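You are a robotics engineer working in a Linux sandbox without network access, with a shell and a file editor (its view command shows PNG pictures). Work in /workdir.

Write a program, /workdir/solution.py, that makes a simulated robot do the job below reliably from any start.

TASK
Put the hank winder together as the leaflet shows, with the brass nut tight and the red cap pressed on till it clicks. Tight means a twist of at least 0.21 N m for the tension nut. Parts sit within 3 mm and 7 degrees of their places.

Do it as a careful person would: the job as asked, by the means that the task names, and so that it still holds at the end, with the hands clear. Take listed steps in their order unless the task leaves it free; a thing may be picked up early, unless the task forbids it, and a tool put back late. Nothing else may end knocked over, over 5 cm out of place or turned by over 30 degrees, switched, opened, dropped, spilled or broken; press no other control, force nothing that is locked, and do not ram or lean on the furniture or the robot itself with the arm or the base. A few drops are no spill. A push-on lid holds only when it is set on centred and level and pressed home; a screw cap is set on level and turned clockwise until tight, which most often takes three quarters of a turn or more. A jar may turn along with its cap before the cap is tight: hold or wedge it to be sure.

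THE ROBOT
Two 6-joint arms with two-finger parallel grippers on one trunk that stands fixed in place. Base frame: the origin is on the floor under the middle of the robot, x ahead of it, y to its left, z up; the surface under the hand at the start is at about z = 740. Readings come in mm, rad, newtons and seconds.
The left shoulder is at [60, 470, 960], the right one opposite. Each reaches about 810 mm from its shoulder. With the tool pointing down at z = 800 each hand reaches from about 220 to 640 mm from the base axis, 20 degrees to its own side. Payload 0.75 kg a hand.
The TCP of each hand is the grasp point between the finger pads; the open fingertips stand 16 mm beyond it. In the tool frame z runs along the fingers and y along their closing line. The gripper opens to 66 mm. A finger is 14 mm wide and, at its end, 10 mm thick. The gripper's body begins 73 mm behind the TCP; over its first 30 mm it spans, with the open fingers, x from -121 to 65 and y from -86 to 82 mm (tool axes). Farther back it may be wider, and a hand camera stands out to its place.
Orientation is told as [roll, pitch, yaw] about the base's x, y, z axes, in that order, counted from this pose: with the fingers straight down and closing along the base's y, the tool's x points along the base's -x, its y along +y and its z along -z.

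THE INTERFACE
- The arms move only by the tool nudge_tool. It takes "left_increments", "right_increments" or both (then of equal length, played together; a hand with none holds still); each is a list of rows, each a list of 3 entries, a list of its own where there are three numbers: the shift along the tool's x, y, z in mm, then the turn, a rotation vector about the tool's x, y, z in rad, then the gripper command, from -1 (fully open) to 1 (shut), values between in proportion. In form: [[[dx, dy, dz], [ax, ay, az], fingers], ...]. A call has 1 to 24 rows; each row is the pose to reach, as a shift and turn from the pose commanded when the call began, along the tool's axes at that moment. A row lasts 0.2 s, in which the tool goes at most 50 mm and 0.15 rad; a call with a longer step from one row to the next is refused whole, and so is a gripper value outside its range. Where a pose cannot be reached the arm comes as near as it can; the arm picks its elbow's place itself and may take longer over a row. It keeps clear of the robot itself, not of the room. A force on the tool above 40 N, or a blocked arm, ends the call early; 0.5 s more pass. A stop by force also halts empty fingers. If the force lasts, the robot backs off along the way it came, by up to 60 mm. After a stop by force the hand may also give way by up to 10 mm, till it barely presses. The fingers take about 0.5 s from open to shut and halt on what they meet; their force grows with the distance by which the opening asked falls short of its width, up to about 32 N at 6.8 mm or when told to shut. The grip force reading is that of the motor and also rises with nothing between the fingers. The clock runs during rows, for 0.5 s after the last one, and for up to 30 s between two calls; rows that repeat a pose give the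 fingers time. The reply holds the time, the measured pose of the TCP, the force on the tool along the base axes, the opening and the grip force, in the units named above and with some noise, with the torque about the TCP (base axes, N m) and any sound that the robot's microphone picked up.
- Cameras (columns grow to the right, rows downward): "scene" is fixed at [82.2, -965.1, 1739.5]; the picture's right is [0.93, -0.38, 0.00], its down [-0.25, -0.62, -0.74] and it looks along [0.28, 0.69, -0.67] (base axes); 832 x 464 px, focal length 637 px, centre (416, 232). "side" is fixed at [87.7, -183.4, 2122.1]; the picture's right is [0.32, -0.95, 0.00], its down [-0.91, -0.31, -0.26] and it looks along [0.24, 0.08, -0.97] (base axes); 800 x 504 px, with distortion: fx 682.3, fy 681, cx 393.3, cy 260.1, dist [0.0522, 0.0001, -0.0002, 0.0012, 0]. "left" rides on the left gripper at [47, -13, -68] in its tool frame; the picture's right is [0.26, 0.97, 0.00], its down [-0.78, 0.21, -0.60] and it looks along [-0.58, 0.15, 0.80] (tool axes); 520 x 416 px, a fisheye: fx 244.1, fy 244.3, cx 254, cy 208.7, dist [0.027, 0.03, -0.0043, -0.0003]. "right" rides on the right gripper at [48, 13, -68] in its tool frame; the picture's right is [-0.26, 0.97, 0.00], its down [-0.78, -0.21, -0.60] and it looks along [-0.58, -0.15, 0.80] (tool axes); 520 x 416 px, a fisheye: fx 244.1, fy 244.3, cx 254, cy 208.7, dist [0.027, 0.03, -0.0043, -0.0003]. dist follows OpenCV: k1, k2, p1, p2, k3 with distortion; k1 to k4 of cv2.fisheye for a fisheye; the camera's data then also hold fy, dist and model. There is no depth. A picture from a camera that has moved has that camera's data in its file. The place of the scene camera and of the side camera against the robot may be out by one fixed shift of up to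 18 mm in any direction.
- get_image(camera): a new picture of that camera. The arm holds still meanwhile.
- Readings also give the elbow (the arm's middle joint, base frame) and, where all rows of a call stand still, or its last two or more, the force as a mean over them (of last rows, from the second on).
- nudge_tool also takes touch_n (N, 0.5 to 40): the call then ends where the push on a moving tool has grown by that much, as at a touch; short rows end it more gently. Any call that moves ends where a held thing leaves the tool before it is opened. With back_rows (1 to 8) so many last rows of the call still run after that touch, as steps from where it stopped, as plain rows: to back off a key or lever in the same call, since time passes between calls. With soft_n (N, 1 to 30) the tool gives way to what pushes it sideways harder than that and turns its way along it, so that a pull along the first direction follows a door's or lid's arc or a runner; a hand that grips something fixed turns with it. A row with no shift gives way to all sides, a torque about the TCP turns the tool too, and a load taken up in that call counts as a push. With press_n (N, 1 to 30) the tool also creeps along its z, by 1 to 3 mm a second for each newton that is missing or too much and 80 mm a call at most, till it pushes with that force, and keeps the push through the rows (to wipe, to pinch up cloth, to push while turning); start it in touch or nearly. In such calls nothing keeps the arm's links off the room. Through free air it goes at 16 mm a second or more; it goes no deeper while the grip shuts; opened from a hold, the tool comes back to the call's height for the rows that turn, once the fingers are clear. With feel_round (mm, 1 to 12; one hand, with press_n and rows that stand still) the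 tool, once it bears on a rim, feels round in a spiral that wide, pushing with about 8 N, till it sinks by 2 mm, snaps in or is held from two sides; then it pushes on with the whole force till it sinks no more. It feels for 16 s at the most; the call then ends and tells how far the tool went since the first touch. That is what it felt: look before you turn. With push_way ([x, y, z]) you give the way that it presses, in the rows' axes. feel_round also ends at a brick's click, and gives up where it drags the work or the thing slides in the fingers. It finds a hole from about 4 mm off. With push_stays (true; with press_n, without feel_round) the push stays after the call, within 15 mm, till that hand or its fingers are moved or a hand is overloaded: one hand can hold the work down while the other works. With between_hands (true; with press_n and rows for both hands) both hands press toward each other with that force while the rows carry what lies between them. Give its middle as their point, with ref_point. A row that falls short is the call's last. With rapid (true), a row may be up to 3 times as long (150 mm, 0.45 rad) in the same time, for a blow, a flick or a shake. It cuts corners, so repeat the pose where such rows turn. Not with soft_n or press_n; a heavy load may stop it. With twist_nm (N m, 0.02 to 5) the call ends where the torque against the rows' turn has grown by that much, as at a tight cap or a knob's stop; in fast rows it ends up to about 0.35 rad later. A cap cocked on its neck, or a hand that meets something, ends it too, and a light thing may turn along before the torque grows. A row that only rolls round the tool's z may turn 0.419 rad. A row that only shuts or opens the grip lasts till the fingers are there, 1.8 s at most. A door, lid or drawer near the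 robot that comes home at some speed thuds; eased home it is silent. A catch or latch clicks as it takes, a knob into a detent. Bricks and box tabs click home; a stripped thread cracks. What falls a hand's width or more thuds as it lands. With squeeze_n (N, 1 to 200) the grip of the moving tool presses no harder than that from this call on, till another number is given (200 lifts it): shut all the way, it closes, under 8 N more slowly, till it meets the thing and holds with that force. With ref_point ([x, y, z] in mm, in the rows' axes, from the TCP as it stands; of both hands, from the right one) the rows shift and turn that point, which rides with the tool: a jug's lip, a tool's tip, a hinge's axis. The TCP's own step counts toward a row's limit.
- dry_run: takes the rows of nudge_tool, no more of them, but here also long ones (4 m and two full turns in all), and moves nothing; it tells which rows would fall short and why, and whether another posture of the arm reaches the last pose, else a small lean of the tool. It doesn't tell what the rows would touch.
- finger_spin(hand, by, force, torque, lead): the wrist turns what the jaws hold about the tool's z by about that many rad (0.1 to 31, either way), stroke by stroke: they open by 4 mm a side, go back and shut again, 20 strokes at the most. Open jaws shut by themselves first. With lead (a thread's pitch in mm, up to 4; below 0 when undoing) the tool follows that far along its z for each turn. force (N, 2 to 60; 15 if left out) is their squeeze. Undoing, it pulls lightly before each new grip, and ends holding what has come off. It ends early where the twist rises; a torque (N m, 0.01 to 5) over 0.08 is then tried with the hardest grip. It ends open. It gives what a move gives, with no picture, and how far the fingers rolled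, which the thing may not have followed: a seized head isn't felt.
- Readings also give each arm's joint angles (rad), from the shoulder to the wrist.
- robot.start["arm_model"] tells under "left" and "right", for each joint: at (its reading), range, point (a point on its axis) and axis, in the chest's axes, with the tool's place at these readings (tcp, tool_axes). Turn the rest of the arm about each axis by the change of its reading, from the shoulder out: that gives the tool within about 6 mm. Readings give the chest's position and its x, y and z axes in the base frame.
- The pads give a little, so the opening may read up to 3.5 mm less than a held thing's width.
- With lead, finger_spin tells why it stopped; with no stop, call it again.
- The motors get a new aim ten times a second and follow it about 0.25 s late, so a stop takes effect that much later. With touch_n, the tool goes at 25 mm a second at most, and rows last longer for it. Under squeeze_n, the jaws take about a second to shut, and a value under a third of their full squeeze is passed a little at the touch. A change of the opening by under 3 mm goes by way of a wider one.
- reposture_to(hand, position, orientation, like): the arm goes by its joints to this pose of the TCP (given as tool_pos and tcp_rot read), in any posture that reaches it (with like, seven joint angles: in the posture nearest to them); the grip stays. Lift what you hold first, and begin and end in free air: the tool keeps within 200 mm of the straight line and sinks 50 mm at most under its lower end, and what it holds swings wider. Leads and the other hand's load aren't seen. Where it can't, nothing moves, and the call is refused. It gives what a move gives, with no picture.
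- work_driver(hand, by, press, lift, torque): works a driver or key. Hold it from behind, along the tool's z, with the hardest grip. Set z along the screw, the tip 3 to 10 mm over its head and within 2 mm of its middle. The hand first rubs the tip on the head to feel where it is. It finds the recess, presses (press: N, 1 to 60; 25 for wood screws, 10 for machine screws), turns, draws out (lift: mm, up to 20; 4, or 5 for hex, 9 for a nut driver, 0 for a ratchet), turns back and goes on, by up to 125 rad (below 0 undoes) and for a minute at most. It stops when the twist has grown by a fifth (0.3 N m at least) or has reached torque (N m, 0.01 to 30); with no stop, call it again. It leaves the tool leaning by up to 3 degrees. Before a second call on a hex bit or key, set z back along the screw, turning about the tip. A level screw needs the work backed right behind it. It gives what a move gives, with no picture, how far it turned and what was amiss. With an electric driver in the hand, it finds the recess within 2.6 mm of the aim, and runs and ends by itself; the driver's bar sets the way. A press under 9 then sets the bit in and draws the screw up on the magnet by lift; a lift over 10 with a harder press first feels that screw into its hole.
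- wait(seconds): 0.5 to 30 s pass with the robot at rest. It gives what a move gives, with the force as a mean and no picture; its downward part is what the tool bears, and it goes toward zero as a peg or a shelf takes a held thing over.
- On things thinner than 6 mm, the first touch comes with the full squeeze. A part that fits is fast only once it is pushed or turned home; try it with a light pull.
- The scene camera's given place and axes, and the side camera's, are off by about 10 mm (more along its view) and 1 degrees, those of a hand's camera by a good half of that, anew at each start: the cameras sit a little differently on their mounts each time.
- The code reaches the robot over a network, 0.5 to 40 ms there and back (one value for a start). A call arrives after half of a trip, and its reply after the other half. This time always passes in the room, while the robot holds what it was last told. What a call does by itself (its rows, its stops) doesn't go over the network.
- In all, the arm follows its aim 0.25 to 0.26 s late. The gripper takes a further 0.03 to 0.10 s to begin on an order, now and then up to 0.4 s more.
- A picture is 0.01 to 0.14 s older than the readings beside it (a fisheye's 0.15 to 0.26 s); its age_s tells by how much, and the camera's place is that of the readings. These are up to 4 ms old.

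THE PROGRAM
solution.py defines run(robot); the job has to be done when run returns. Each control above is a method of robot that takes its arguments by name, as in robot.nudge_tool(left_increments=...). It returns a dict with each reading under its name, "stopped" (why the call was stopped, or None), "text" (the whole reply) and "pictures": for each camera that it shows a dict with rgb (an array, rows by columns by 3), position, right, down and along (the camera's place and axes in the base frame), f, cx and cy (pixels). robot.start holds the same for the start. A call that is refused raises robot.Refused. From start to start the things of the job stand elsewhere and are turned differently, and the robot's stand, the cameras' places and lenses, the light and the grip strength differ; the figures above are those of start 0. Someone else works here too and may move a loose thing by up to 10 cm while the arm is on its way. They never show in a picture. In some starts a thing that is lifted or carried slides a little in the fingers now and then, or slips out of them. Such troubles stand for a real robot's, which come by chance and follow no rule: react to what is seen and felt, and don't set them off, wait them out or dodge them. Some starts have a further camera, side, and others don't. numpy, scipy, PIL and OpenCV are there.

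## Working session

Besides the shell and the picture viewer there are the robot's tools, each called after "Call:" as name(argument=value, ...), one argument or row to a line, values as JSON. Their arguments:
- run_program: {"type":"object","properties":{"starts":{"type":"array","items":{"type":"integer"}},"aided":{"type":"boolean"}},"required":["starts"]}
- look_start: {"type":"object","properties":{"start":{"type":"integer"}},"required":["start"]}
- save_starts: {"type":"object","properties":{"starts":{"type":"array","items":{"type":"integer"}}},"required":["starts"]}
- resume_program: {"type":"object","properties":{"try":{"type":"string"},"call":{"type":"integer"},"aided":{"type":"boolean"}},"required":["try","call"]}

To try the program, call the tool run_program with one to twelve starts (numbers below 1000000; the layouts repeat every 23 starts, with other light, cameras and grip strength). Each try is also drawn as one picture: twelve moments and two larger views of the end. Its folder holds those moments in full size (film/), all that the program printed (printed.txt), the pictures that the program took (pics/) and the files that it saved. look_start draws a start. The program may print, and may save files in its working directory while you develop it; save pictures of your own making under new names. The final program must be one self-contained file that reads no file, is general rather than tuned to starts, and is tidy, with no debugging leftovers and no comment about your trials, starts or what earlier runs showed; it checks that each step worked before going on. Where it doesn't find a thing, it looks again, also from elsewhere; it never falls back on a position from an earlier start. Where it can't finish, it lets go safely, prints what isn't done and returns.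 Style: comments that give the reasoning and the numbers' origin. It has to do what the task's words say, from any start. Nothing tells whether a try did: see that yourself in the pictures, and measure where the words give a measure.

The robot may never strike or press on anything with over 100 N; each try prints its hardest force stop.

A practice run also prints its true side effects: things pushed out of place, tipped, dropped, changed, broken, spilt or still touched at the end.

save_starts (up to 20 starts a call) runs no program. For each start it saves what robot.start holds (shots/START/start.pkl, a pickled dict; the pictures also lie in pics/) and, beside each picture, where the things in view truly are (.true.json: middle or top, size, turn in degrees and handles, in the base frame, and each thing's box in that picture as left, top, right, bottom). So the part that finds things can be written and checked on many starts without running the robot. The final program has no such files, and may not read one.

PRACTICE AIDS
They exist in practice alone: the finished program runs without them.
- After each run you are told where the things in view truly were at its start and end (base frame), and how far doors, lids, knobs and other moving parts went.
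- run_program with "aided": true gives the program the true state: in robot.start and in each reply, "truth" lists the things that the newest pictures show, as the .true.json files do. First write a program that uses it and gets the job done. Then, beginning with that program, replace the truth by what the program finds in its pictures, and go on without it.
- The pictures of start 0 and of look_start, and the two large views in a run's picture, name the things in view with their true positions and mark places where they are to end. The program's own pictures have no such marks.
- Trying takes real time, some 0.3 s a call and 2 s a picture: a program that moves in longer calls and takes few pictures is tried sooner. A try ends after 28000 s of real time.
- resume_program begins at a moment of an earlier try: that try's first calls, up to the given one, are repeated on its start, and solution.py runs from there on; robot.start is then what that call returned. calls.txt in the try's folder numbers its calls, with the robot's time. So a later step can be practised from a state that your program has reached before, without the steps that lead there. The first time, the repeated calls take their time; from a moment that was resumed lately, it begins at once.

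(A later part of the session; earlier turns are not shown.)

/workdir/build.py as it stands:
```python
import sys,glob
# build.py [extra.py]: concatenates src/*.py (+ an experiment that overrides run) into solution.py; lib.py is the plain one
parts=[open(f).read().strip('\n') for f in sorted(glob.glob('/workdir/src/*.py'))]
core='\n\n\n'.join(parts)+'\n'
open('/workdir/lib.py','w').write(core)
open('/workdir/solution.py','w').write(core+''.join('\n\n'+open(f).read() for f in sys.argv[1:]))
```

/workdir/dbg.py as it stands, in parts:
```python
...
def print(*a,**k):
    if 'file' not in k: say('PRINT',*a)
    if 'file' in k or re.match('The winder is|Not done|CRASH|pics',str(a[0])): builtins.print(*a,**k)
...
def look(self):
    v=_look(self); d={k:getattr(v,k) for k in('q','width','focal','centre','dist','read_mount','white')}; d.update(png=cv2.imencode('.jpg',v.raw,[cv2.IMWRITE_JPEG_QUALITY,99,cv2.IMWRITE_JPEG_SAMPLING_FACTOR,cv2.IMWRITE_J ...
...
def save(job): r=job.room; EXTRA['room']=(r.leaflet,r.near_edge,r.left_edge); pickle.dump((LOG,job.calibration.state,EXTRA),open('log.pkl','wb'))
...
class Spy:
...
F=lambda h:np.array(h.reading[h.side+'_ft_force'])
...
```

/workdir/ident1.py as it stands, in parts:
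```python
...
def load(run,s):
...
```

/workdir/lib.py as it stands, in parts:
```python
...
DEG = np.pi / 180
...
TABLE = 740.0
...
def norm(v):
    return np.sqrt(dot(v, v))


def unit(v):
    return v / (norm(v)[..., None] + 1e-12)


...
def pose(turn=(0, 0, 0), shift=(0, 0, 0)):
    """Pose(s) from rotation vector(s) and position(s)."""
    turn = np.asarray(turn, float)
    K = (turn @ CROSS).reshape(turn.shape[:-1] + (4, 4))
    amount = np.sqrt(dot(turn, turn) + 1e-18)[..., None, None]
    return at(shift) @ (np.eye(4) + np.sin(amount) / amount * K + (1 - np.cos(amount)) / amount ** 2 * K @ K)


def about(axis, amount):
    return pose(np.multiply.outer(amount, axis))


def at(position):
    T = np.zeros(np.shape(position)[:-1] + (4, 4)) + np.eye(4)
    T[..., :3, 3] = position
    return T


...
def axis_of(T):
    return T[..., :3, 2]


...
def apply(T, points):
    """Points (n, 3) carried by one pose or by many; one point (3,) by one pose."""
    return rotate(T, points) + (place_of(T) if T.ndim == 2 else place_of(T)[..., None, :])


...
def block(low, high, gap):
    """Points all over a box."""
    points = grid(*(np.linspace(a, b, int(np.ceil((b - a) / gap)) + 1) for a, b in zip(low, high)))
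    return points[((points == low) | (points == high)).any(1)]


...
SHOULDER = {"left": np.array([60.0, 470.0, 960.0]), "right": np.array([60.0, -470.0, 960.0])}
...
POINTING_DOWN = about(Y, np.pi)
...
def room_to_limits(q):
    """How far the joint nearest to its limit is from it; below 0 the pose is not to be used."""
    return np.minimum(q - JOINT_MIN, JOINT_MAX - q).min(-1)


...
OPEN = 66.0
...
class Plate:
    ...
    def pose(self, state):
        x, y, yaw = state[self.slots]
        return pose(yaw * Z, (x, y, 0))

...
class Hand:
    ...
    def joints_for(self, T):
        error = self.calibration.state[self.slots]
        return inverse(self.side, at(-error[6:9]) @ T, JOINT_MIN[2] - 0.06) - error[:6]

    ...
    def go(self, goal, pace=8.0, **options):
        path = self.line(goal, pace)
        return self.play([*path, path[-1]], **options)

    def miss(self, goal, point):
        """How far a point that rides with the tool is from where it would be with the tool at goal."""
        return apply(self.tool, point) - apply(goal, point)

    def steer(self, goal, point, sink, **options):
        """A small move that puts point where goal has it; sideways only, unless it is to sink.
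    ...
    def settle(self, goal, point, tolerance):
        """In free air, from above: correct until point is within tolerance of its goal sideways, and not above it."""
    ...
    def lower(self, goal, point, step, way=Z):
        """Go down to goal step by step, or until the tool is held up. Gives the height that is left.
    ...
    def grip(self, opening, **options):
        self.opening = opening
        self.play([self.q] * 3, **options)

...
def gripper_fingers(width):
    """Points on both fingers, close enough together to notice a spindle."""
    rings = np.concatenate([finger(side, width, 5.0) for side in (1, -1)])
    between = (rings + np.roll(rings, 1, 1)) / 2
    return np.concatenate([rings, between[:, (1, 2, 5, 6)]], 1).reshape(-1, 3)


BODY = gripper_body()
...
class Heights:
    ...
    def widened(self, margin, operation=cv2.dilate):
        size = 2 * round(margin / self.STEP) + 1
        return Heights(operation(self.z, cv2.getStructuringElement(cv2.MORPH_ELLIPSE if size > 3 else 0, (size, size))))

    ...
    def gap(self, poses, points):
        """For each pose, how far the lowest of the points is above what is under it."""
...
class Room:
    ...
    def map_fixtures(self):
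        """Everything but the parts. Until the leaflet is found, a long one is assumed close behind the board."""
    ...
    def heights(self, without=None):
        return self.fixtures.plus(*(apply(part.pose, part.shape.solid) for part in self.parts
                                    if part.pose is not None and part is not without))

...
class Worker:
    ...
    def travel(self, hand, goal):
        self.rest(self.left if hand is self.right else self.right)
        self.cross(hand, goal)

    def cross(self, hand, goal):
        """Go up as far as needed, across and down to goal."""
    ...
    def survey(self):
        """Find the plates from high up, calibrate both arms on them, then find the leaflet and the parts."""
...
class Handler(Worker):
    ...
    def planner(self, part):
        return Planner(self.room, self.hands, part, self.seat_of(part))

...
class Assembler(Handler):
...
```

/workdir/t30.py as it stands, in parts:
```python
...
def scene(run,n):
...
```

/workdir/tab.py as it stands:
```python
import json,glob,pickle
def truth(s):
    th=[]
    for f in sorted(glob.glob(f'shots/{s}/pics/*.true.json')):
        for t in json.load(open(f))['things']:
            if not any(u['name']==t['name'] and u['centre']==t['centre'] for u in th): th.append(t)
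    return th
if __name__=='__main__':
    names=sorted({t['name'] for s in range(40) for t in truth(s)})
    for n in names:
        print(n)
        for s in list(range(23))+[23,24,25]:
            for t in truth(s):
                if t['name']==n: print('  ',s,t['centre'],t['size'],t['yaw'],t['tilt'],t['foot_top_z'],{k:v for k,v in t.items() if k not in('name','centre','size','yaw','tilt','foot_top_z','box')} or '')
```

View /workdir/runs/019_start21/film.png

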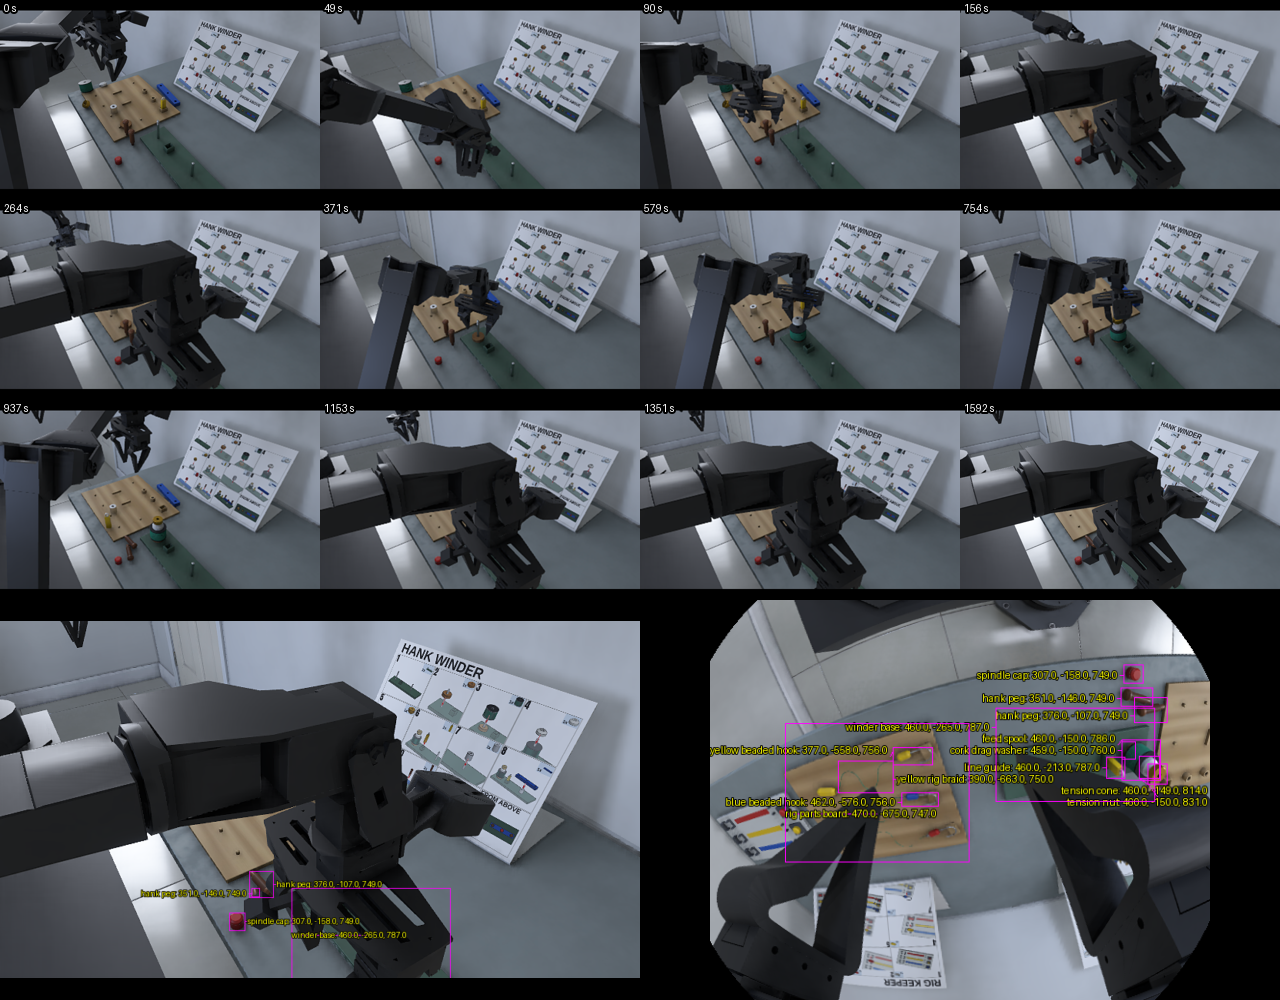

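```bash
cd /workdir; cat t30.py; cat > t35.py <<'E'
from mc import *
import re
job,V=scene('019_start21',81); p=job.room.parts[6]; h=job.left
print('arm',apply(p.pose,np.array([[80,14,16],[80,-14,16],[-80,14,16],[-80,-14,16.]])))
print('board',apply(job.room.board,np.array([[140,170,749],[140,-170,749.]])),'leaflet',job.room.leaflet)
print(job.calibration.state[:15]*np.r_[[57.3]*6,[1]*6,[57.3]*3])
for l in open('runs/019_start21/trace.txt'):
    n=int(l.split()[0])
    if n in(654,655,658,678,698,717,739,757):
        print(l[:200])
E
python t35.py; ls runs/019_start21; head -c 1500 runs/019_start21/calls.txt; grep -n '^65[3-8]' runs/019_start21/calls.txt | cut -c1-300
```

```text
from off import *
import sys,time
def scene(run,n):
    V,cal,hs=load(run); EX=pickle.load(open(f'runs/{run}/log.pkl','rb'))[2]
    cal.state=V[n].state
    job=Assembler.__new__(Assembler); job.calibration=cal; job.room=room=Room(cal); room.leaflet,room.near_edge,room.left_edge=EX['room']
    job.hands=[hs['right'],hs['left']]; job.right,job.left=job.hands
    for h in job.hands: h.q=np.array([0,-.47,2.1,0,1.5,0])
    room.map_fixtures()
    for p,(T,f) in zip(room.parts,V[n].parts): p.pose,p.fitted=T,f
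    job.nut_tight=room.parts[3].fitted
    return job,V
def show(m,shape):
    if m is None: return 'None'
    return '%s cost %.1f lean %.0f hold %s tool %s z %s'%(m.hand.side,m.cost,np.degrees(m.grasp.lean),apply(m.grasp.tool,BITE).round(),place_of(m.tool).round(),axis_of(m.tool).round(2))+(' -> %s tilt %.0f'%(place_of(m.seat.pose).round(),np.degrees(angle(axis_of(m.seat.pose),Z))) if m.seat else '')
if __name__=='__main__':
    job,V=scene(sys.argv[1],int(sys.argv[2])); p=job.room.parts[int(sys.argv[3])]
    print(p.pose, 'leaflet',job.room.leaflet, 'board',job.room.board)
    pl=job.planner(p); t=time.time(); picks=pl.picks(p.pose,pl.grasps); print(len(picks),'picks')
    for m in picks[:12]: print(' ',show(m,p.shape))
    print(show(pl.plan(),p.shape),time.time()-t)
    print(pl.free_spots(()))
arm [[633.4  131.   755.98]
 [661.24 127.95 756.02]
 [615.96 -28.04 756.14]
 [643.8  -31.09 756.18]]
board [[610.65 266.13 749.  ]
 [609.97 -73.87 749.  ]] leaflet [[  0.99  -0.16   0.   746.28]
 [  0.16   0.99   0.   -96.44]
 [  0.     0.     1.   740.  ]
 [  0.     0.     0.     1.  ]]
[ 0.05 -0.08 -0.1  -0.53 -0.65 -1.28 -0.86 -0.04  0.26 -2.3   3.38 -5.36  0.93 -0.37 -0.07]
654 1142.2 l 6  [636.  124.9 765.8] F [-28.4  14.5   8.4] w 41.8 q [0.46 1.12 0.79 0.41 0.78 1.57] 

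655 1143.1 l 2  [638.8 123.6 766. ] F [-18.4   9.    9.6] w 41.8 q [0.46 1.13 0.78 0.42 0.77 1.56] 

658 1145.9 l 2  [639.8 123.2 765.9] F [-3.2  2.5 10.7] w 42.4 q [0.46 1.13 0.78 0.41 0.76 1.58] 

678 1184.8 l 2  [634.9 115.6 766.9] F [-22.5  13.6  17.9] w 42.5 q [ 0.53  1.11  0.8   0.09  0.73 -1.29] 

698 1223.7 l 2  [638.2 122.5 767.3] F [-15.3   8.1  11.6] w 42.0 q [0.52 1.1  0.82 0.1  0.7  1.84] 

717 1264.0 l 2  [637.5 119.6 765.1] F [-26.4  14.4  16.3] w 42.5 q [ 0.41  1.15  0.79  0.7   0.79 -1.81] 

739 1307.1 l 2  [632.6  94.7 775.4] F [-14.3   8.1  20.3] w 41.4 q [0.54 1.14 0.72 0.19 0.77 1.78] 

757 1343.6 l 2  [640.2 114.5 767.6] F [-18.6  10.2  15.1] w 42.2 q [ 0.53  1.11  0.8   0.1   0.69 -1.3 ] 

calls.txt
film
film.png
log.pkl
pics
printed.txt
say.txt
solution.py
trace.txt
1 3.8 s nudge_tool
2 5.5 s nudge_tool
3 6.5 s wait
4 6.5 s get_image
5 10.9 s nudge_tool
6 14.7 s nudge_tool
7 15.7 s wait
8 15.7 s get_image
9 19.5 s nudge_tool
10 25.0 s nudge_tool
11 30.4 s nudge_tool
12 31.5 s nudge_tool
13 32.5 s wait
14 32.5 s get_image
15 38.0 s nudge_tool
16 43.3 s nudge_tool
17 48.6 s nudge_tool
18 50.2 s nudge_tool
19 51.2 s wait
20 51.2 s get_image
21 56.4 s nudge_tool
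22 57.4 s wait
23 57.5 s get_image
24 62.9 s nudge_tool
25 66.2 s nudge_tool
26 67.2 s wait
27 67.2 s get_image
28 72.7 s nudge_tool
29 77.5 s nudge_tool
30 78.5 s wait
31 78.5 s get_image
32 83.7 s nudge_tool
33 84.7 s wait
34 84.7 s get_image
35 90.2 s nudge_tool
36 93.9 s nudge_tool
37 94.9 s wait
38 94.9 s get_image
39 98.4 s nudge_tool
40 99.4 s wait
41 99.4 s get_image
42 104.8 s nudge_tool
43 105.9 s wait
44 105.9 s get_image
45 111.4 s nudge_tool
46 112.6 s nudge_tool
47 117.9 s nudge_tool
48 123.2 s nudge_tool
49 124.6 s nudge_tool
50 125.6 s wait
51 125.6 s get_image
52 131.0 s nudge_tool
53 136.3 s nudge_tool
54 141.5 s nudge_tool
55 142.5 s wait
56 142.5 s get_image
57 147.4 s nudge_tool
58 148.4 s wait
59 148.4 s get_image
60 153.9 s nudge_tool
61 156.0 s nudge_tool
62 157.0 s wait
63 157.0 s get_image
64 162.3 s nudge_tool
65 163.3 s wait
66 163.3 s get_image
67 168.8 s nudge_tool
68 172.5 s nudge_tool
69 173.5 s wait
70 173.5 s get_image
71 178.8 s nudge_tool
72 179.8 s wait
73 179.8 s get_image
74 184.9 s nudge_tool
75 185.9 s wait
76 185.9 s get_image
77 196.9 s nudg653:653 1140.5 s nudge_tool
654:654 1142.2 s nudge_tool
655:655 1143.1 s nudge_tool
656:656 1144.0 s nudge_tool
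657:657 1145.0 s nudge_tool
658:658 1145.9 s nudge_tool
```

```bash
cd /workdir; cat resume.py; cat exp4.py | head -40; python - <<'E'
from tab import truth
for s in (21,):
    for t in truth(s): print(t['name'],t['centre'],t.get('yaw'))
E
```

```text
def restore(robot,run,call):
    LOG0=pickle.load(open(f'/workdir/runs/{run}/log.pkl','rb'))[0]; job=Assembler(Spy(robot)); NOW['n']=call
    d=[d for d in LOG0 if d['call']>call][0]; job.calibration.state=d['state'].copy()
    job.calibration.information=job.calibration.prior[1]*100
    for h in job.hands: h.casts=[x['white']/x['white'].mean() for x in LOG0 if x['side']==h.side]
    job.room.map_fixtures(); return job
def tr(o,*names): return [(t['name'].split()[-1],t['centre'],t['yaw'],t['tilt']) for t in o.get('truth') or [] if t['name'].split()[-1] in names]
def run(robot):
    job=Assembler(Spy(robot)); job.survey(); room=job.room; h=job.right; rng=np.random.default_rng(0)
    try:
        targets=[(p.shape.name,p.middle) for p in room.parts if p.shape in(CONE,NUT,CAP,PEG,BUSH)]+[(n,apply(room.base,t)-8*Z) for n,t in(('feed',FEED_SPINDLE),('arm',ARM_SPINDLE),('socket',SOCKET))]
        H=room.heights().widened(8); pts=np.vstack([BODY,gripper_fingers(OPEN)])
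        for name,c in targets:
            used=[]
            for leans in((-55,-50,-45,-40,-35),(-30,-20,-10)):
                opts=[]
                for az,lean,back,up in grid(np.arange(0,360,20),leans,(0,15,30),(25,40,55)):
                    T=at(c+up*Z)@about(Z,az*DEG)@about(Y,lean*DEG)@POINTING_DOWN@at(-back*Z)
                    for hh in job.hands:
                        q=hh.joints_for(T); eye=apply(T,np.array([48.,0,-68]))
                        if room_to_limits(q)>.05 and H.gap(T[None],pts)[0]>8: opts.append((norm(eye-c)/100+2*unit(eye-c)[2]+(hh is job.left)*.3+sum(max(0,1-abs(np.angle(np.exp(1j*(az-u)*DEG)))) for u in used),az,hh,T))
                if opts:
                    _,az,hh,T=min(opts,key=lambda o:o[0]); used.append(az); job.travel(hh,T); EXTRA['tag']=name; job.look(hh)
        EXTRA['mark']=len(CALLS)
        for spot in(apply(room.base,FEED_SPINDLE),apply(room.base,ARM_SPINDLE)):
            T=at(spot+60*Z)@about(Z,.5)@POINTING_DOWN; job.travel(h,T)
            for k in range(30):
                G=at(rng.normal(0,(1,1,1))*(2 if k%3 else 6))@T
                if k%3: h.play([h.joints_for(G)]*2)
                else: h.go(G,4)
                if k%10==9: h.play([h.q]*6)
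    finally: save(job.calibration)
cork drag washer [399.0, -28.0, 755.0] -90.0
feed spool [359.0, 280.0, 766.0] -62.0
tension cone [433.0, 271.0, 755.0] 172.0
line guide [560.0, -30.0, 782.0] -90.0
arm bush [396.0, 68.0, 763.0] -173.0
winding arm [637.0, 51.0, 748.0] -96.0
hank peg [381.0, -73.0, 782.0] -175.0
hank peg [379.0, -117.0, 773.0] 92.0
tension nut [321.0, 169.0, 753.0] -91.0
spindle cap [307.0, -158.0, 749.0] 32.0
winder parts board [470.0, 95.0, 752.0] -90.0
winder base [460.0, -265.0, 787.0] -90.0
```

```bash
cd /workdir; cat > exp5.py <<'E'
def run(robot):
    job=Assembler(Spy(robot)); job.survey(); room=job.room; h=job.right
    try:
        spot=apply(room.base,np.array([130.,-20,TABLE]))
        h.opening=42
        for skew,lean in ((0,0),(10,0),(20,0),(30,0),(45,0),(-20,0),(0,20),(0,-20),(0,35),(20,25),(0,0)):
            R=about(Z,-75*DEG)@about(X,-skew*DEG)@about(Y,lean*DEG)@POINTING_DOWN
            if lean and not skew: R=about(Z,20*DEG)@about(Y,-abs(lean)*DEG)@about(Z,(lean<0)*np.pi*.999)@POINTING_DOWN
            pts=gripper_fingers(42); P=apply(R,pts); low=pts[P[:,2].argmin()]
            T=at(spot-apply(R,low))@R
            if room_to_limits(h.joints_for(T))<0: builtins.print(skew,lean,'no',h.joints_for(T)); continue
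            job.travel(h,at(30*Z)@T); job.look(h)
            h.go(at(14*Z)@T); h.settle(at(10*Z)@T,low,1); zs=[]
            for z in np.arange(8,-11,-2.):
                ok=h.steer(at(z*Z)@T,low,True,pressing=True); zs.append('%.1f(%.0f)'%(apply(h.tool,pts)[:,2].min()-TABLE,F(h)[2]))
                if not ok: break
            builtins.print(skew,lean,' '.join(zs))
            h.go(at(30*Z)@T)
    finally: save(job)
E
python build.py dbg.py exp5.py
```

```text
(no output)
```

Call:
run_program(
  starts=[21],
)

```text
start 21: the program ran to its end; ended at 418 s after 225 calls; force stops 0; side effects: none; picture: runs/020_start21/film.png
truly, at the start (base frame, mm): cork drag washer middle [399.0, -28.0, 755.0], turned -90.0 degrees; feed spool middle [359.0, 280.0, 766.0], turned -62.0 degrees; tension cone middle [433.0, 271.0, 755.0], turned 172.0 degrees; line guide middle [560.0, -30.0, 782.0], turned -90.0 degrees; arm bush middle [396.0, 68.0, 763.0], turned -173.0 degrees; winding arm middle [637.0, 51.0, 748.0], turned -96.0 degrees; hank peg middle [381.0, -73.0, 782.0], turned -175.0 degrees; hank peg middle [379.0, -117.0, 773.0], turned 92.0 degrees; tension nut middle [321.0, 169.0, 753.0], turned -91.0 degrees; spindle cap middle [307.0, -158.0, 749.0], turned 32.0 degrees; winder parts board middle [470.0, 95.0, 752.0], turned -90.0 degrees; winder base middle [460.0, -265.0, 787.0], turned -90.0 degrees
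truly, at the end (base frame, mm): cork drag washer middle [399.0, -28.0, 755.0], turned -90.0 degrees; feed spool middle [359.0, 280.0, 766.0], turned -62.0 degrees; tension cone middle [433.0, 271.0, 755.0], turned 172.0 degrees; line guide middle [560.0, -30.0, 782.0], turned -90.0 degrees; arm bush middle [396.0, 68.0, 763.0], turned -173.0 degrees; winding arm middle [637.0, 51.0, 748.0], turned -96.0 degrees; hank peg middle [381.0, -73.0, 782.0], turned -175.0 degrees; hank peg middle [379.0, -117.0, 773.0], turned 92.0 degrees; tension nut middle [321.0, 169.0, 753.0], turned -91.0 degrees; spindle cap middle [307.0, -158.0, 749.0], turned 32.0 degrees; winder base middle [460.0, -265.0, 787.0], turned -90.0 degrees; red beaded hook middle [559.0, -562.0, 756.0], turned -76.0 degrees; blue beaded hook middle [462.0, -576.0, 756.0], turned -96.0 degrees; winder leaflet middle [833.0, -83.0, 873.0], turned -82.0 degrees; yellow beaded hook middle [377.0, -558.0, 756.0], turned -82.0 degrees; red rig braid middle [558.0, -669.0, 750.0]
0 0 6.8(4) 3.3(5) 2.9(-8) 1.0(6) 0.8(10) 0.8(12) 0.8(12) 0.8(16) 0.8(19) 0.7(21)
10 0 9.1(-8) 5.4(5) 2.7(5) 2.7(7) 2.5(9) 2.1(12) 2.0(12) 2.0(14) 1.8(18) 1.9(19)
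20 0 no [0.3 1.2 0.5 0.  1.7 1.7]
30 0 no [0.3 1.2 0.5 0.  1.9 1.7]
45 0 no [0.3 1.3 0.5 0.  2.1 1.7]
-20 0 8.0(6) 6.9(5) 4.0(6) 3.9(7) 3.9(13) 3.9(17) 3.8(18) 3.4(18) 3.3(23) 3.2(24)
0 20 7.1(6) 6.0(5) 3.6(4) 0.7(4) 0.4(7) 0.3(9) 0.3(11) 0.2(13) 0.1(17) -0.1(21)
0 -20 no [ 0.4  0.8  1.5 -0.   0.5 -3.1]
0 35 no [ 0.3  0.7  1.7  0.3  0.1 -0.3]
20 25 no [0.2 1.3 0.5 0.4 1.7 1.6]
0 0 8.8(-7) 6.3(7) 3.1(4) 2.6(5) 1.1(6) 1.1(9) 1.0(11) 1.0(12) 0.9(15) 0.8(18)
```

```bash
cd /workdir; cat > exp5.py <<'E'
def run(robot):
    job=Assembler(Spy(robot)); job.survey(); room=job.room; h=job.right
    try:
        spot=apply(room.base,np.array([115.,-60,TABLE])); H=room.heights().widened(8)
        h.opening=42
        for skew,lean in ((0,0),(20,0),(35,0),(50,0),(-35,0),(0,20),(0,-20),(0,35),(0,-35),(0,0)):
            pts=gripper_fingers(42); opts=[]
            for az in range(0,360,15):
                R=about(Z,az*DEG)@about(X,-skew*DEG)@about(Y,lean*DEG)@POINTING_DOWN
                P=apply(R,pts); low=pts[P[:,2].argmin()]; T=at(spot-apply(R,low))@R; q=h.joints_for(T)
                if room_to_limits(q)>.05 and q[2]>.9 and H.gap(T[None],np.vstack([BODY,pts]))[0]>-1: opts.append((norm(q[3:]-(0,1,0))-2*q[2],az,T,low))
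            if not opts: builtins.print(skew,lean,'no'); continue
            _,az,T,low=min(opts,key=lambda o:o[0])
            job.travel(h,at(30*Z)@T); job.look(h)
            h.go(at(18*Z)@T); h.settle(at(14*Z)@T,low,1); zs=[]
            for z in np.arange(10,-9,-2.):
                ok=h.steer(at(z*Z)@T,low,True,pressing=True); zs.append('%.1f(%.0f)'%(apply(h.tool,pts)[:,2].min()-TABLE,F(h)[2]))
                if not ok: break
            builtins.print(skew,lean,az,low,' '.join(zs))
            h.go(at(30*Z)@T)
    finally: save(job)
E
python build.py dbg.py exp5.py
```

```text
(no output)
```

Call:
run_program(
  starts=[21],
)

```text
start 21: the program ran to its end; ended at 550 s after 315 calls; force stops 0; side effects: none; picture: runs/021_start21/film.png
truly, at the start (base frame, mm): cork drag washer middle [399.0, -28.0, 755.0], turned -90.0 degrees; feed spool middle [359.0, 280.0, 766.0], turned -62.0 degrees; tension cone middle [433.0, 271.0, 755.0], turned 172.0 degrees; line guide middle [560.0, -30.0, 782.0], turned -90.0 degrees; arm bush middle [396.0, 68.0, 763.0], turned -173.0 degrees; winding arm middle [637.0, 51.0, 748.0], turned -96.0 degrees; hank peg middle [381.0, -73.0, 782.0], turned -175.0 degrees; hank peg middle [379.0, -117.0, 773.0], turned 92.0 degrees; tension nut middle [321.0, 169.0, 753.0], turned -91.0 degrees; spindle cap middle [307.0, -158.0, 749.0], turned 32.0 degrees; winder parts board middle [470.0, 95.0, 752.0], turned -90.0 degrees; winder base middle [460.0, -265.0, 787.0], turned -90.0 degrees
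truly, at the end (base frame, mm): cork drag washer middle [399.0, -28.0, 755.0], turned -90.0 degrees; feed spool middle [359.0, 280.0, 766.0], turned -62.0 degrees; tension cone middle [433.0, 271.0, 755.0], turned 172.0 degrees; line guide middle [560.0, -30.0, 782.0], turned -90.0 degrees; arm bush middle [396.0, 68.0, 763.0], turned -173.0 degrees; winding arm middle [637.0, 51.0, 748.0], turned -96.0 degrees; hank peg middle [381.0, -73.0, 782.0], turned -175.0 degrees; hank peg middle [379.0, -117.0, 773.0], turned 92.0 degrees; tension nut middle [321.0, 169.0, 753.0], turned -91.0 degrees; spindle cap middle [307.0, -158.0, 749.0], turned 32.0 degrees; winder base middle [460.0, -265.0, 787.0], turned -90.0 degrees; red beaded hook middle [559.0, -562.0, 756.0], turned -76.0 degrees; blue beaded hook middle [462.0, -576.0, 756.0], turned -96.0 degrees; yellow beaded hook middle [377.0, -558.0, 756.0], turned -82.0 degrees; red rig braid middle [558.0, -669.0, 750.0]; winder leaflet middle [833.0, -83.0, 873.0], turned -82.0 degrees
0 0 15 [ 9.  21.  15.5] 10.8(6) 8.6(5) 5.0(4) 4.7(4) 4.3(4) 2.3(6) 1.2(8) 1.2(10) 1.0(12) 1.0(16)
20 0 60 [ 9.  23.  15.5] 11.9(5) 7.9(4) 5.5(5) 3.6(5) 3.6(7) 3.9(12) 3.8(15) 3.7(17) 3.7(18) 3.7(21)
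35 0 60 [ 9.  23.  15.5] 10.3(6) 8.3(5) 5.7(6) 5.7(8) 5.6(11) 5.5(14) 5.4(17) 5.3(19) 5.2(23) 5.1(26)
50 0 180 [ 9.  23.  15.5] 11.6(6) 8.7(7) 6.9(7) 6.8(10) 6.6(12) 6.4(14) 6.4(15) 6.1(19) 6.0(21) 5.8(23)
-35 0 315 [  9.  -23.   15.5] 11.2(7) 9.1(7) 8.0(7) 5.8(6) 5.8(9) 5.6(13) 5.4(17) 5.3(20) 5.3(23) 5.3(25)
0 20 270 [-1.5 21.  15.5] 9.0(6) 7.9(6) 5.8(5) 4.4(6) 2.8(6) 2.7(9) 2.7(12) 2.8(16) 2.8(19) 2.6(22)
0 -20 15 [ 9.  21.  15.5] 9.3(6) 7.7(5) 4.4(5) 3.0(6) 1.8(5) 0.4(7) 0.3(11) 0.3(15) 0.2(18) 0.1(18)
0 35 120 [-1.5 21.  15.5] 10.4(4) 9.9(4) 9.0(5) 5.7(5) 4.5(6) 4.4(11) 4.4(12) 4.3(15) 4.3(16) 4.2(17)
0 -35 45 [ 9.  21.  15.5] 8.8(6) 7.2(7) 6.3(6) 3.9(6) 1.8(6) 0.3(7) 0.1(7) -0.1(11) -0.2(15) -0.4(17)
0 0 15 [ 9.  21.  15.5] 11.1(4) 9.7(5) 7.1(3) 5.4(3) 4.6(4) 2.7(6) 1.1(7) 1.0(11) 1.0(11) 0.9(14)
```

```bash
cd /workdir; cp -r src bak/src_019; cat > t36.py <<'E'
from mc import *
job,V=scene('019_start21',81); p=job.room.parts[6]; pl=job.planner(p); sp=pl.space; T=p.pose; h=job.left
if apply(T,np.array([65.,0,0]))[1]<T[1,3]: T=T@about(Z,np.pi)
def fingers(w):
    P=gripper_fingers(w); pad=block((-7,0,-5),(7,10,16),3.5)
    return np.vstack([P]+[(pad+(0,w/2,0))*(1,s,1) for s in(1,-1)])
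for x in (65,72):
  for swing in (0,10,20,30):
    for skew in (0,7,10,14,18):
      out=[]
      for lean in range(-50,51,5):
        for flip in (0,1):
          w=round(28/np.cos(swing*DEG)+20*np.tan(swing*DEG)+12)
          R=T@at((x,0,8))@about(Z,swing*DEG+flip*np.pi)@about(X,skew*DEG*(1-2*flip)*SG if (SG:=1) else 0)@about(Y,lean*DEG)@POINTING_DOWN@at((0,0,-11.5))
          if axis_of(R)[0]<0 and skew: R=T@at((x,0,8))@about(Z,swing*DEG+flip*np.pi)@about(X,-skew*DEG*(1-2*flip))@about(Y,lean*DEG)@POINTING_DOWN@at((0,0,-11.5))
          up=max(0,1-sp.tight.gap(R[None],fingers(w))[0]); R=at(up*Z)@R
          q=h.joints_for(R)
          if room_to_limits(q)>0 and sp.body.gap(R[None],BODY)[0]>2:
            tip=[apply(R,np.array([[a,s*14.5,16] for a in(-7,7)]))[:,2].min() for s in(1,-1)]
            out.append('l%d/%d up %.0f catch %.1f el %.2f'%(lean,flip,up,756-max(tip),q[2]))
      print(x,'swing',swing,'skew',skew,' | '.join(out[:2]+out[2:][-2:]))
E
python t36.py
```

```text
65 swing 0 skew 0 
65 swing 0 skew 7 
65 swing 0 skew 10 
65 swing 0 skew 14 
65 swing 0 skew 18 
65 swing 10 skew 0 
65 swing 10 skew 7 
65 swing 10 skew 10 
65 swing 10 skew 14 
65 swing 10 skew 18 l-40/1 up 10 catch 0.6 el 0.84 | l-35/1 up 10 catch 0.6 el 0.81 | l35/0 up 10 catch 0.6 el 0.81 | l40/0 up 10 catch 0.6 el 0.84
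65 swing 20 skew 0 
65 swing 20 skew 7 
65 swing 20 skew 10 l-35/1 up 13 catch 0.3 el 0.75 | l35/0 up 13 catch 0.3 el 0.75
65 swing 20 skew 14 l-40/1 up 13 catch -0.7 el 0.91 | l-35/1 up 12 catch -0.4 el 0.85 | l35/0 up 12 catch -0.4 el 0.85 | l40/0 up 13 catch -0.7 el 0.91
65 swing 20 skew 18 l-45/1 up 14 catch -2.5 el 1.02 | l-40/1 up 15 catch -4.1 el 0.99 | l35/0 up 15 catch -3.7 el 0.94 | l40/0 up 15 catch -4.1 el 0.99
65 swing 30 skew 0 l-45/1 up 10 catch 6.0 el 0.87 | l-40/1 up 10 catch 6.0 el 0.77 | l40/0 up 10 catch 6.0 el 0.77
65 swing 30 skew 7 
65 swing 30 skew 10 
65 swing 30 skew 14 l-25/1 up 18 catch -6.7 el 0.71 | l25/0 up 18 catch -6.7 el 0.71
65 swing 30 skew 18 l-30/1 up 18 catch -7.4 el 0.92 | l-25/1 up 20 catch -10.3 el 0.80 | l25/0 up 20 catch -10.3 el 0.80 | l30/0 up 18 catch -7.4 el 0.92
72 swing 0 skew 0 
72 swing 0 skew 7 
72 swing 0 skew 10 
72 swing 0 skew 14 
72 swing 0 skew 18 
72 swing 10 skew 0 
72 swing 10 skew 7 
72 swing 10 skew 10 
72 swing 10 skew 14 l-40/1 up 8 catch 3.7 el 0.76 | l-35/1 up 8 catch 3.7 el 0.72 | l35/0 up 8 catch 3.7 el 0.72 | l40/0 up 8 catch 3.7 el 0.76
72 swing 10 skew 18 l-40/1 up 10 catch 0.6 el 0.86 | l-35/1 up 10 catch 0.6 el 0.83 | l35/0 up 10 catch 0.6 el 0.83 | l40/0 up 10 catch 0.6 el 0.86
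72 swing 20 skew 0 
72 swing 20 skew 7 
72 swing 20 skew 10 l-35/1 up 10 catch 3.1 el 0.77 | l-30/1 up 12 catch 0.4 el 0.68 | l30/0 up 12 catch 0.4 el 0.68 | l35/0 up 10 catch 3.1 el 0.77
72 swing 20 skew 14 l-40/1 up 13 catch -0.7 el 0.93 | l-35/1 up 12 catch -0.4 el 0.87 | l35/0 up 12 catch -0.4 el 0.87 | l40/0 up 13 catch -0.7 el 0.93
72 swing 20 skew 18 l-45/1 up 14 catch -2.5 el 1.04 | l-40/1 up 13 catch -1.6 el 1.00 | l35/0 up 12 catch -1.0 el 0.96 | l40/0 up 13 catch -1.6 el 1.00
72 swing 30 skew 0 l-45/1 up 10 catch 6.0 el 0.89 | l-40/1 up 10 catch 6.0 el 0.80 | l40/0 up 10 catch 6.0 el 0.80
72 swing 30 skew 7 
72 swing 30 skew 10 
72 swing 30 skew 14 l-25/1 up 18 catch -6.7 el 0.75 | l25/0 up 18 catch -6.7 el 0.75
72 swing 30 skew 18 l-30/1 up 18 catch -7.4 el 0.94 | l-25/1 up 17 catch -7.3 el 0.83 | l25/0 up 17 catch -7.3 el 0.83 | l30/0 up 18 catch -7.4 el 0.94
```

```bash
cd /workdir; cat > resume.py <<'E'
def restore(robot,run,call):
    LOG0,_,EX=pickle.load(open(f'/workdir/runs/{run}/log.pkl','rb')); job=Assembler(Spy(robot)); NOW['n']=call
    d=[d for d in LOG0 if d['call']>call][0]; job.calibration.state=d['state'].copy(); room=job.room
    job.calibration.information=job.calibration.prior[1]*400; job.calibration.views=[None]
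    room.leaflet,room.near_edge,room.left_edge=EX['room']
    for h in job.hands: h.casts=[x['white']/x['white'].mean() for x in LOG0 if x['side']==h.side]
    room.map_fixtures()
    for p,(T,f) in zip(room.parts,d['parts']): p.pose,p.fitted=T,f
    job.nut_tight=room.parts[3].fitted
    return job
def tr(o,*names): return [(t['name'].split()[-1],t['centre'],t['yaw'],t['tilt']) for t in o.get('truth') or [] if t['name'].split()[-1] in names]
E
cat > exp6.py <<'E'
def run(robot):
    job=restore(robot,'019_start21',647); room=job.room; h=job.left; p=room.parts[6]; T=p.pose
    try:
        if apply(T,np.array([65.,0,0]))[1]<T[1,3]: T=T@about(Z,np.pi)
        spot=apply(T,np.array([60.,0,16])); way=T[:3,0]; out=unit((spot-SHOULDER['left'])*(1,1,0))
        R=pose(np.cross(out,Z)*35*DEG)@about(Z,np.arctan2(out[1],out[0]))@POINTING_DOWN
        c=np.array([[a,0,16] for a in(-7.,7)]); low=c[apply(R,c)[:,2].argmin()]
        G=at(spot-apply(R,low))@R; builtins.print(h.joints_for(G),axis_of(G))
        job.travel(h,at(30*Z)@G); job.look(h); h.grip(0,squeeze_n=10)
        h.settle(at(8*Z)@G,low,1); h.lower(at(-4*Z)@G,low,3); builtins.print('miss',h.miss(G,low),F(h))
        for s in range(20,141,20):
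            ok=h.go(at(s*way-5*Z)@G,5,pressing=True); builtins.print(s,ok,h.miss(at(s*way)@G,low),F(h))
        h.go(at(40*Z)@h.tool); h.grip(OPEN); job.look(h); builtins.print(tr(h.reading,'arm','board'))
    finally: save(job)
E
python build.py dbg.py resume.py exp6.py
```

```text
(no output)
```

Call:
resume_program(
  try="019_start21",
  call=647,
  aided=true,
)

```text
start 21: the program ran to its end; ended at 1175 s after 26 calls; force stops 0; side effects: none; picture: runs/022_start21/film.png
truly, at the start (base frame, mm): cork drag washer middle [399.0, -28.0, 755.0], turned -90.0 degrees; feed spool middle [359.0, 280.0, 766.0], turned -62.0 degrees; tension cone middle [433.0, 271.0, 755.0], turned 172.0 degrees; line guide middle [560.0, -30.0, 782.0], turned -90.0 degrees; arm bush middle [396.0, 68.0, 763.0], turned -173.0 degrees; winding arm middle [637.0, 51.0, 748.0], turned -96.0 degrees; hank peg middle [381.0, -73.0, 782.0], turned -175.0 degrees; hank peg middle [379.0, -117.0, 773.0], turned 92.0 degrees; tension nut middle [321.0, 169.0, 753.0], turned -91.0 degrees; spindle cap middle [307.0, -158.0, 749.0], turned 32.0 degrees; winder parts board middle [470.0, 95.0, 752.0], turned -90.0 degrees; winder base middle [460.0, -265.0, 787.0], turned -90.0 degrees
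truly, at the end (base frame, mm): cork drag washer middle [453.0, -150.0, 760.0], turned -129.0 degrees; feed spool middle [454.0, -150.0, 786.0], turned 135.0 degrees; tension cone middle [454.0, -150.0, 814.0], turned -15.0 degrees; line guide middle [561.0, -30.0, 782.0], turned -90.0 degrees; arm bush middle [397.0, 68.0, 763.0], turned -173.0 degrees; winding arm middle [653.0, 183.0, 748.0], turned -94.0 degrees; hank peg middle [387.0, -109.0, 749.0], turned 34.0 degrees; hank peg middle [367.0, -143.0, 749.0], turned 163.0 degrees; tension nut middle [454.0, -149.0, 831.0], turned -135.0 degrees; spindle cap middle [307.0, -158.0, 749.0], turned 32.0 degrees; winder parts board middle [472.0, 95.0, 752.0], turned -90.0 degrees; yellow beaded hook middle [377.0, -558.0, 756.0], turned -82.0 degrees; blue beaded hook middle [462.0, -576.0, 756.0], turned -96.0 degrees; yellow rig braid middle [390.0, -663.0, 750.0]; winder leaflet middle [833.0, -83.0, 873.0], turned -82.0 degrees; winder base middle [456.0, -264.0, 787.0], turned -89.0 degrees
[-0.6  1.1  0.9  0.   0.6  0. ] [ 0.5 -0.3 -0.8]
miss [ 1.7 -1.1  4.7] [ 7.4 -3.7  5.6]
20 True [ 0.3 -3.6  0.8] [ 25.2 -16.   -6.4]
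40 True [ 0.5 -4.   0.8] [ 23.6 -14.3  -5.1]
60 True [ 1.  -4.   0.9] [18.9 -9.8 -7.3]
80 True [ 0.2 -3.3  0.7] [ 22.6 -11.6  -5.2]
100 True [ 1.1 -3.4  0.8] [14.5 -6.7 -5.6]
120 True [ 0.8 -2.7  0.9] [21.5 -9.5 -6.1]
140 True [ 1.5 -2.6  1.1] [13.1 -5.1 -5.2]
[('arm', [653.0, 183.0, 748.0], -94.0, 0), ('board', [472.0, 95.0, 752.0], -90.0, 0)]
```

```bash
cd /workdir; sed -n 40,100p mc.py; ls -d runs/01[5-9]* | tr '\n' ' '
```

```text
    return o+' picks %d'%len(pl.picks(p.pose,pl.grasps))
def play(job,verbose=False):
    out=[];bad=[]
    for p in job.room.parts:
        o=p.shape.name[-5:]+':'; done=False
        for k in range(6):
            m=job.planner(p).plan(); q=p
            if m is None:
                T=p.pose
                try: q,spot=job.in_the_way(p)
                except Trouble: p.pose=T; break
                m=job.planner(q).plan(None,spot); o+='[%s]'%q.shape.name[-5:]
                if m is None: break
            o+='%s%.0f(%.1f)'%(m.hand.side[0],np.degrees(m.grasp.lean),m.cost); q.pose=m.seat.pose
            if m.seat.final: done=True; break
            tl=np.degrees(angle(axis_of(q.pose),Z)); o+='>%d,%d/%.0f '%(*q.middle[:2],tl)
            if tl<30: q.pose=at(np.r_[q.middle[:2],apply(q.pose,q.shape.solid)[:,2].min()])@(about(Z,np.arctan2(q.pose[1,0],q.pose[0,0])))
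        if not done:
            c=p.middle; bad.append('%d %s board%s leaf %.0f reach %.0f/%.0f tilt %.0f yaw %.0f'%(job.room.parts.index(p),o,apply(inv(job.room.board),c).round().astype(int).tolist(),apply(inv(job.room.leaflet),c)[0],*[norm((c-SHOULDER[s])[:2]) for s in('right','left')],np.degrees(angle(axis_of(p.pose),Z)),np.degrees(np.arctan2(*(p.pose[1::-1,0] if p.shape is ARM else p.pose[1::-1,2]))))+why(job,p))
        p.pose=job.seat_of(p).pose; p.fitted=True; job.nut_tight=job.room.parts[3].fitted; out.append(o)
    if verbose: print(' | '.join(out))
    return bad,sum(o.count('>') for o in out)
if __name__=='__main__':
    n=0;f=0;R=[]
    for seed in eval(sys.argv[1]):
        t=time.time(); bad,relays=play(make(seed),len(sys.argv)>2); n+=1; f+=bool(bad); R.append(relays)
        if bad: print(seed,*bad,sep='\n   ' if len(bad)>1 else ' ',flush=True)
    print(f,'of',n,'relays',np.mean(R),'cpu',time.process_time())
runs/015_start10 runs/015_start17 runs/015_start2 runs/016_start0 runs/016_start1 runs/016_start11 runs/016_start13 runs/016_start14 runs/016_start3 runs/016_start4 runs/016_start5 runs/016_start6 runs/016_start7 runs/016_start8 runs/016_start9 runs/017_start0 runs/017_start10 runs/017_start11 runs/017_start12 runs/017_start13 runs/017_start15 runs/017_start16 runs/017_start17 runs/017_start18 runs/017_start2 runs/017_start3 runs/017_start9 runs/018_start11 runs/018_start18 runs/018_start19 runs/018_start20 runs/018_start21 runs/018_start22 runs/018_start23 runs/018_start25 runs/018_start32 runs/018_start35 runs/018_start36 runs/018_start40 runs/019_start11 runs/019_start21 runs/019_start22 runs/019_start24 runs/019_start26 runs/019_start27 runs/019_start28 runs/019_start29 runs/019_start30 runs/019_start31 runs/019_start33 runs/019_start37 
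```

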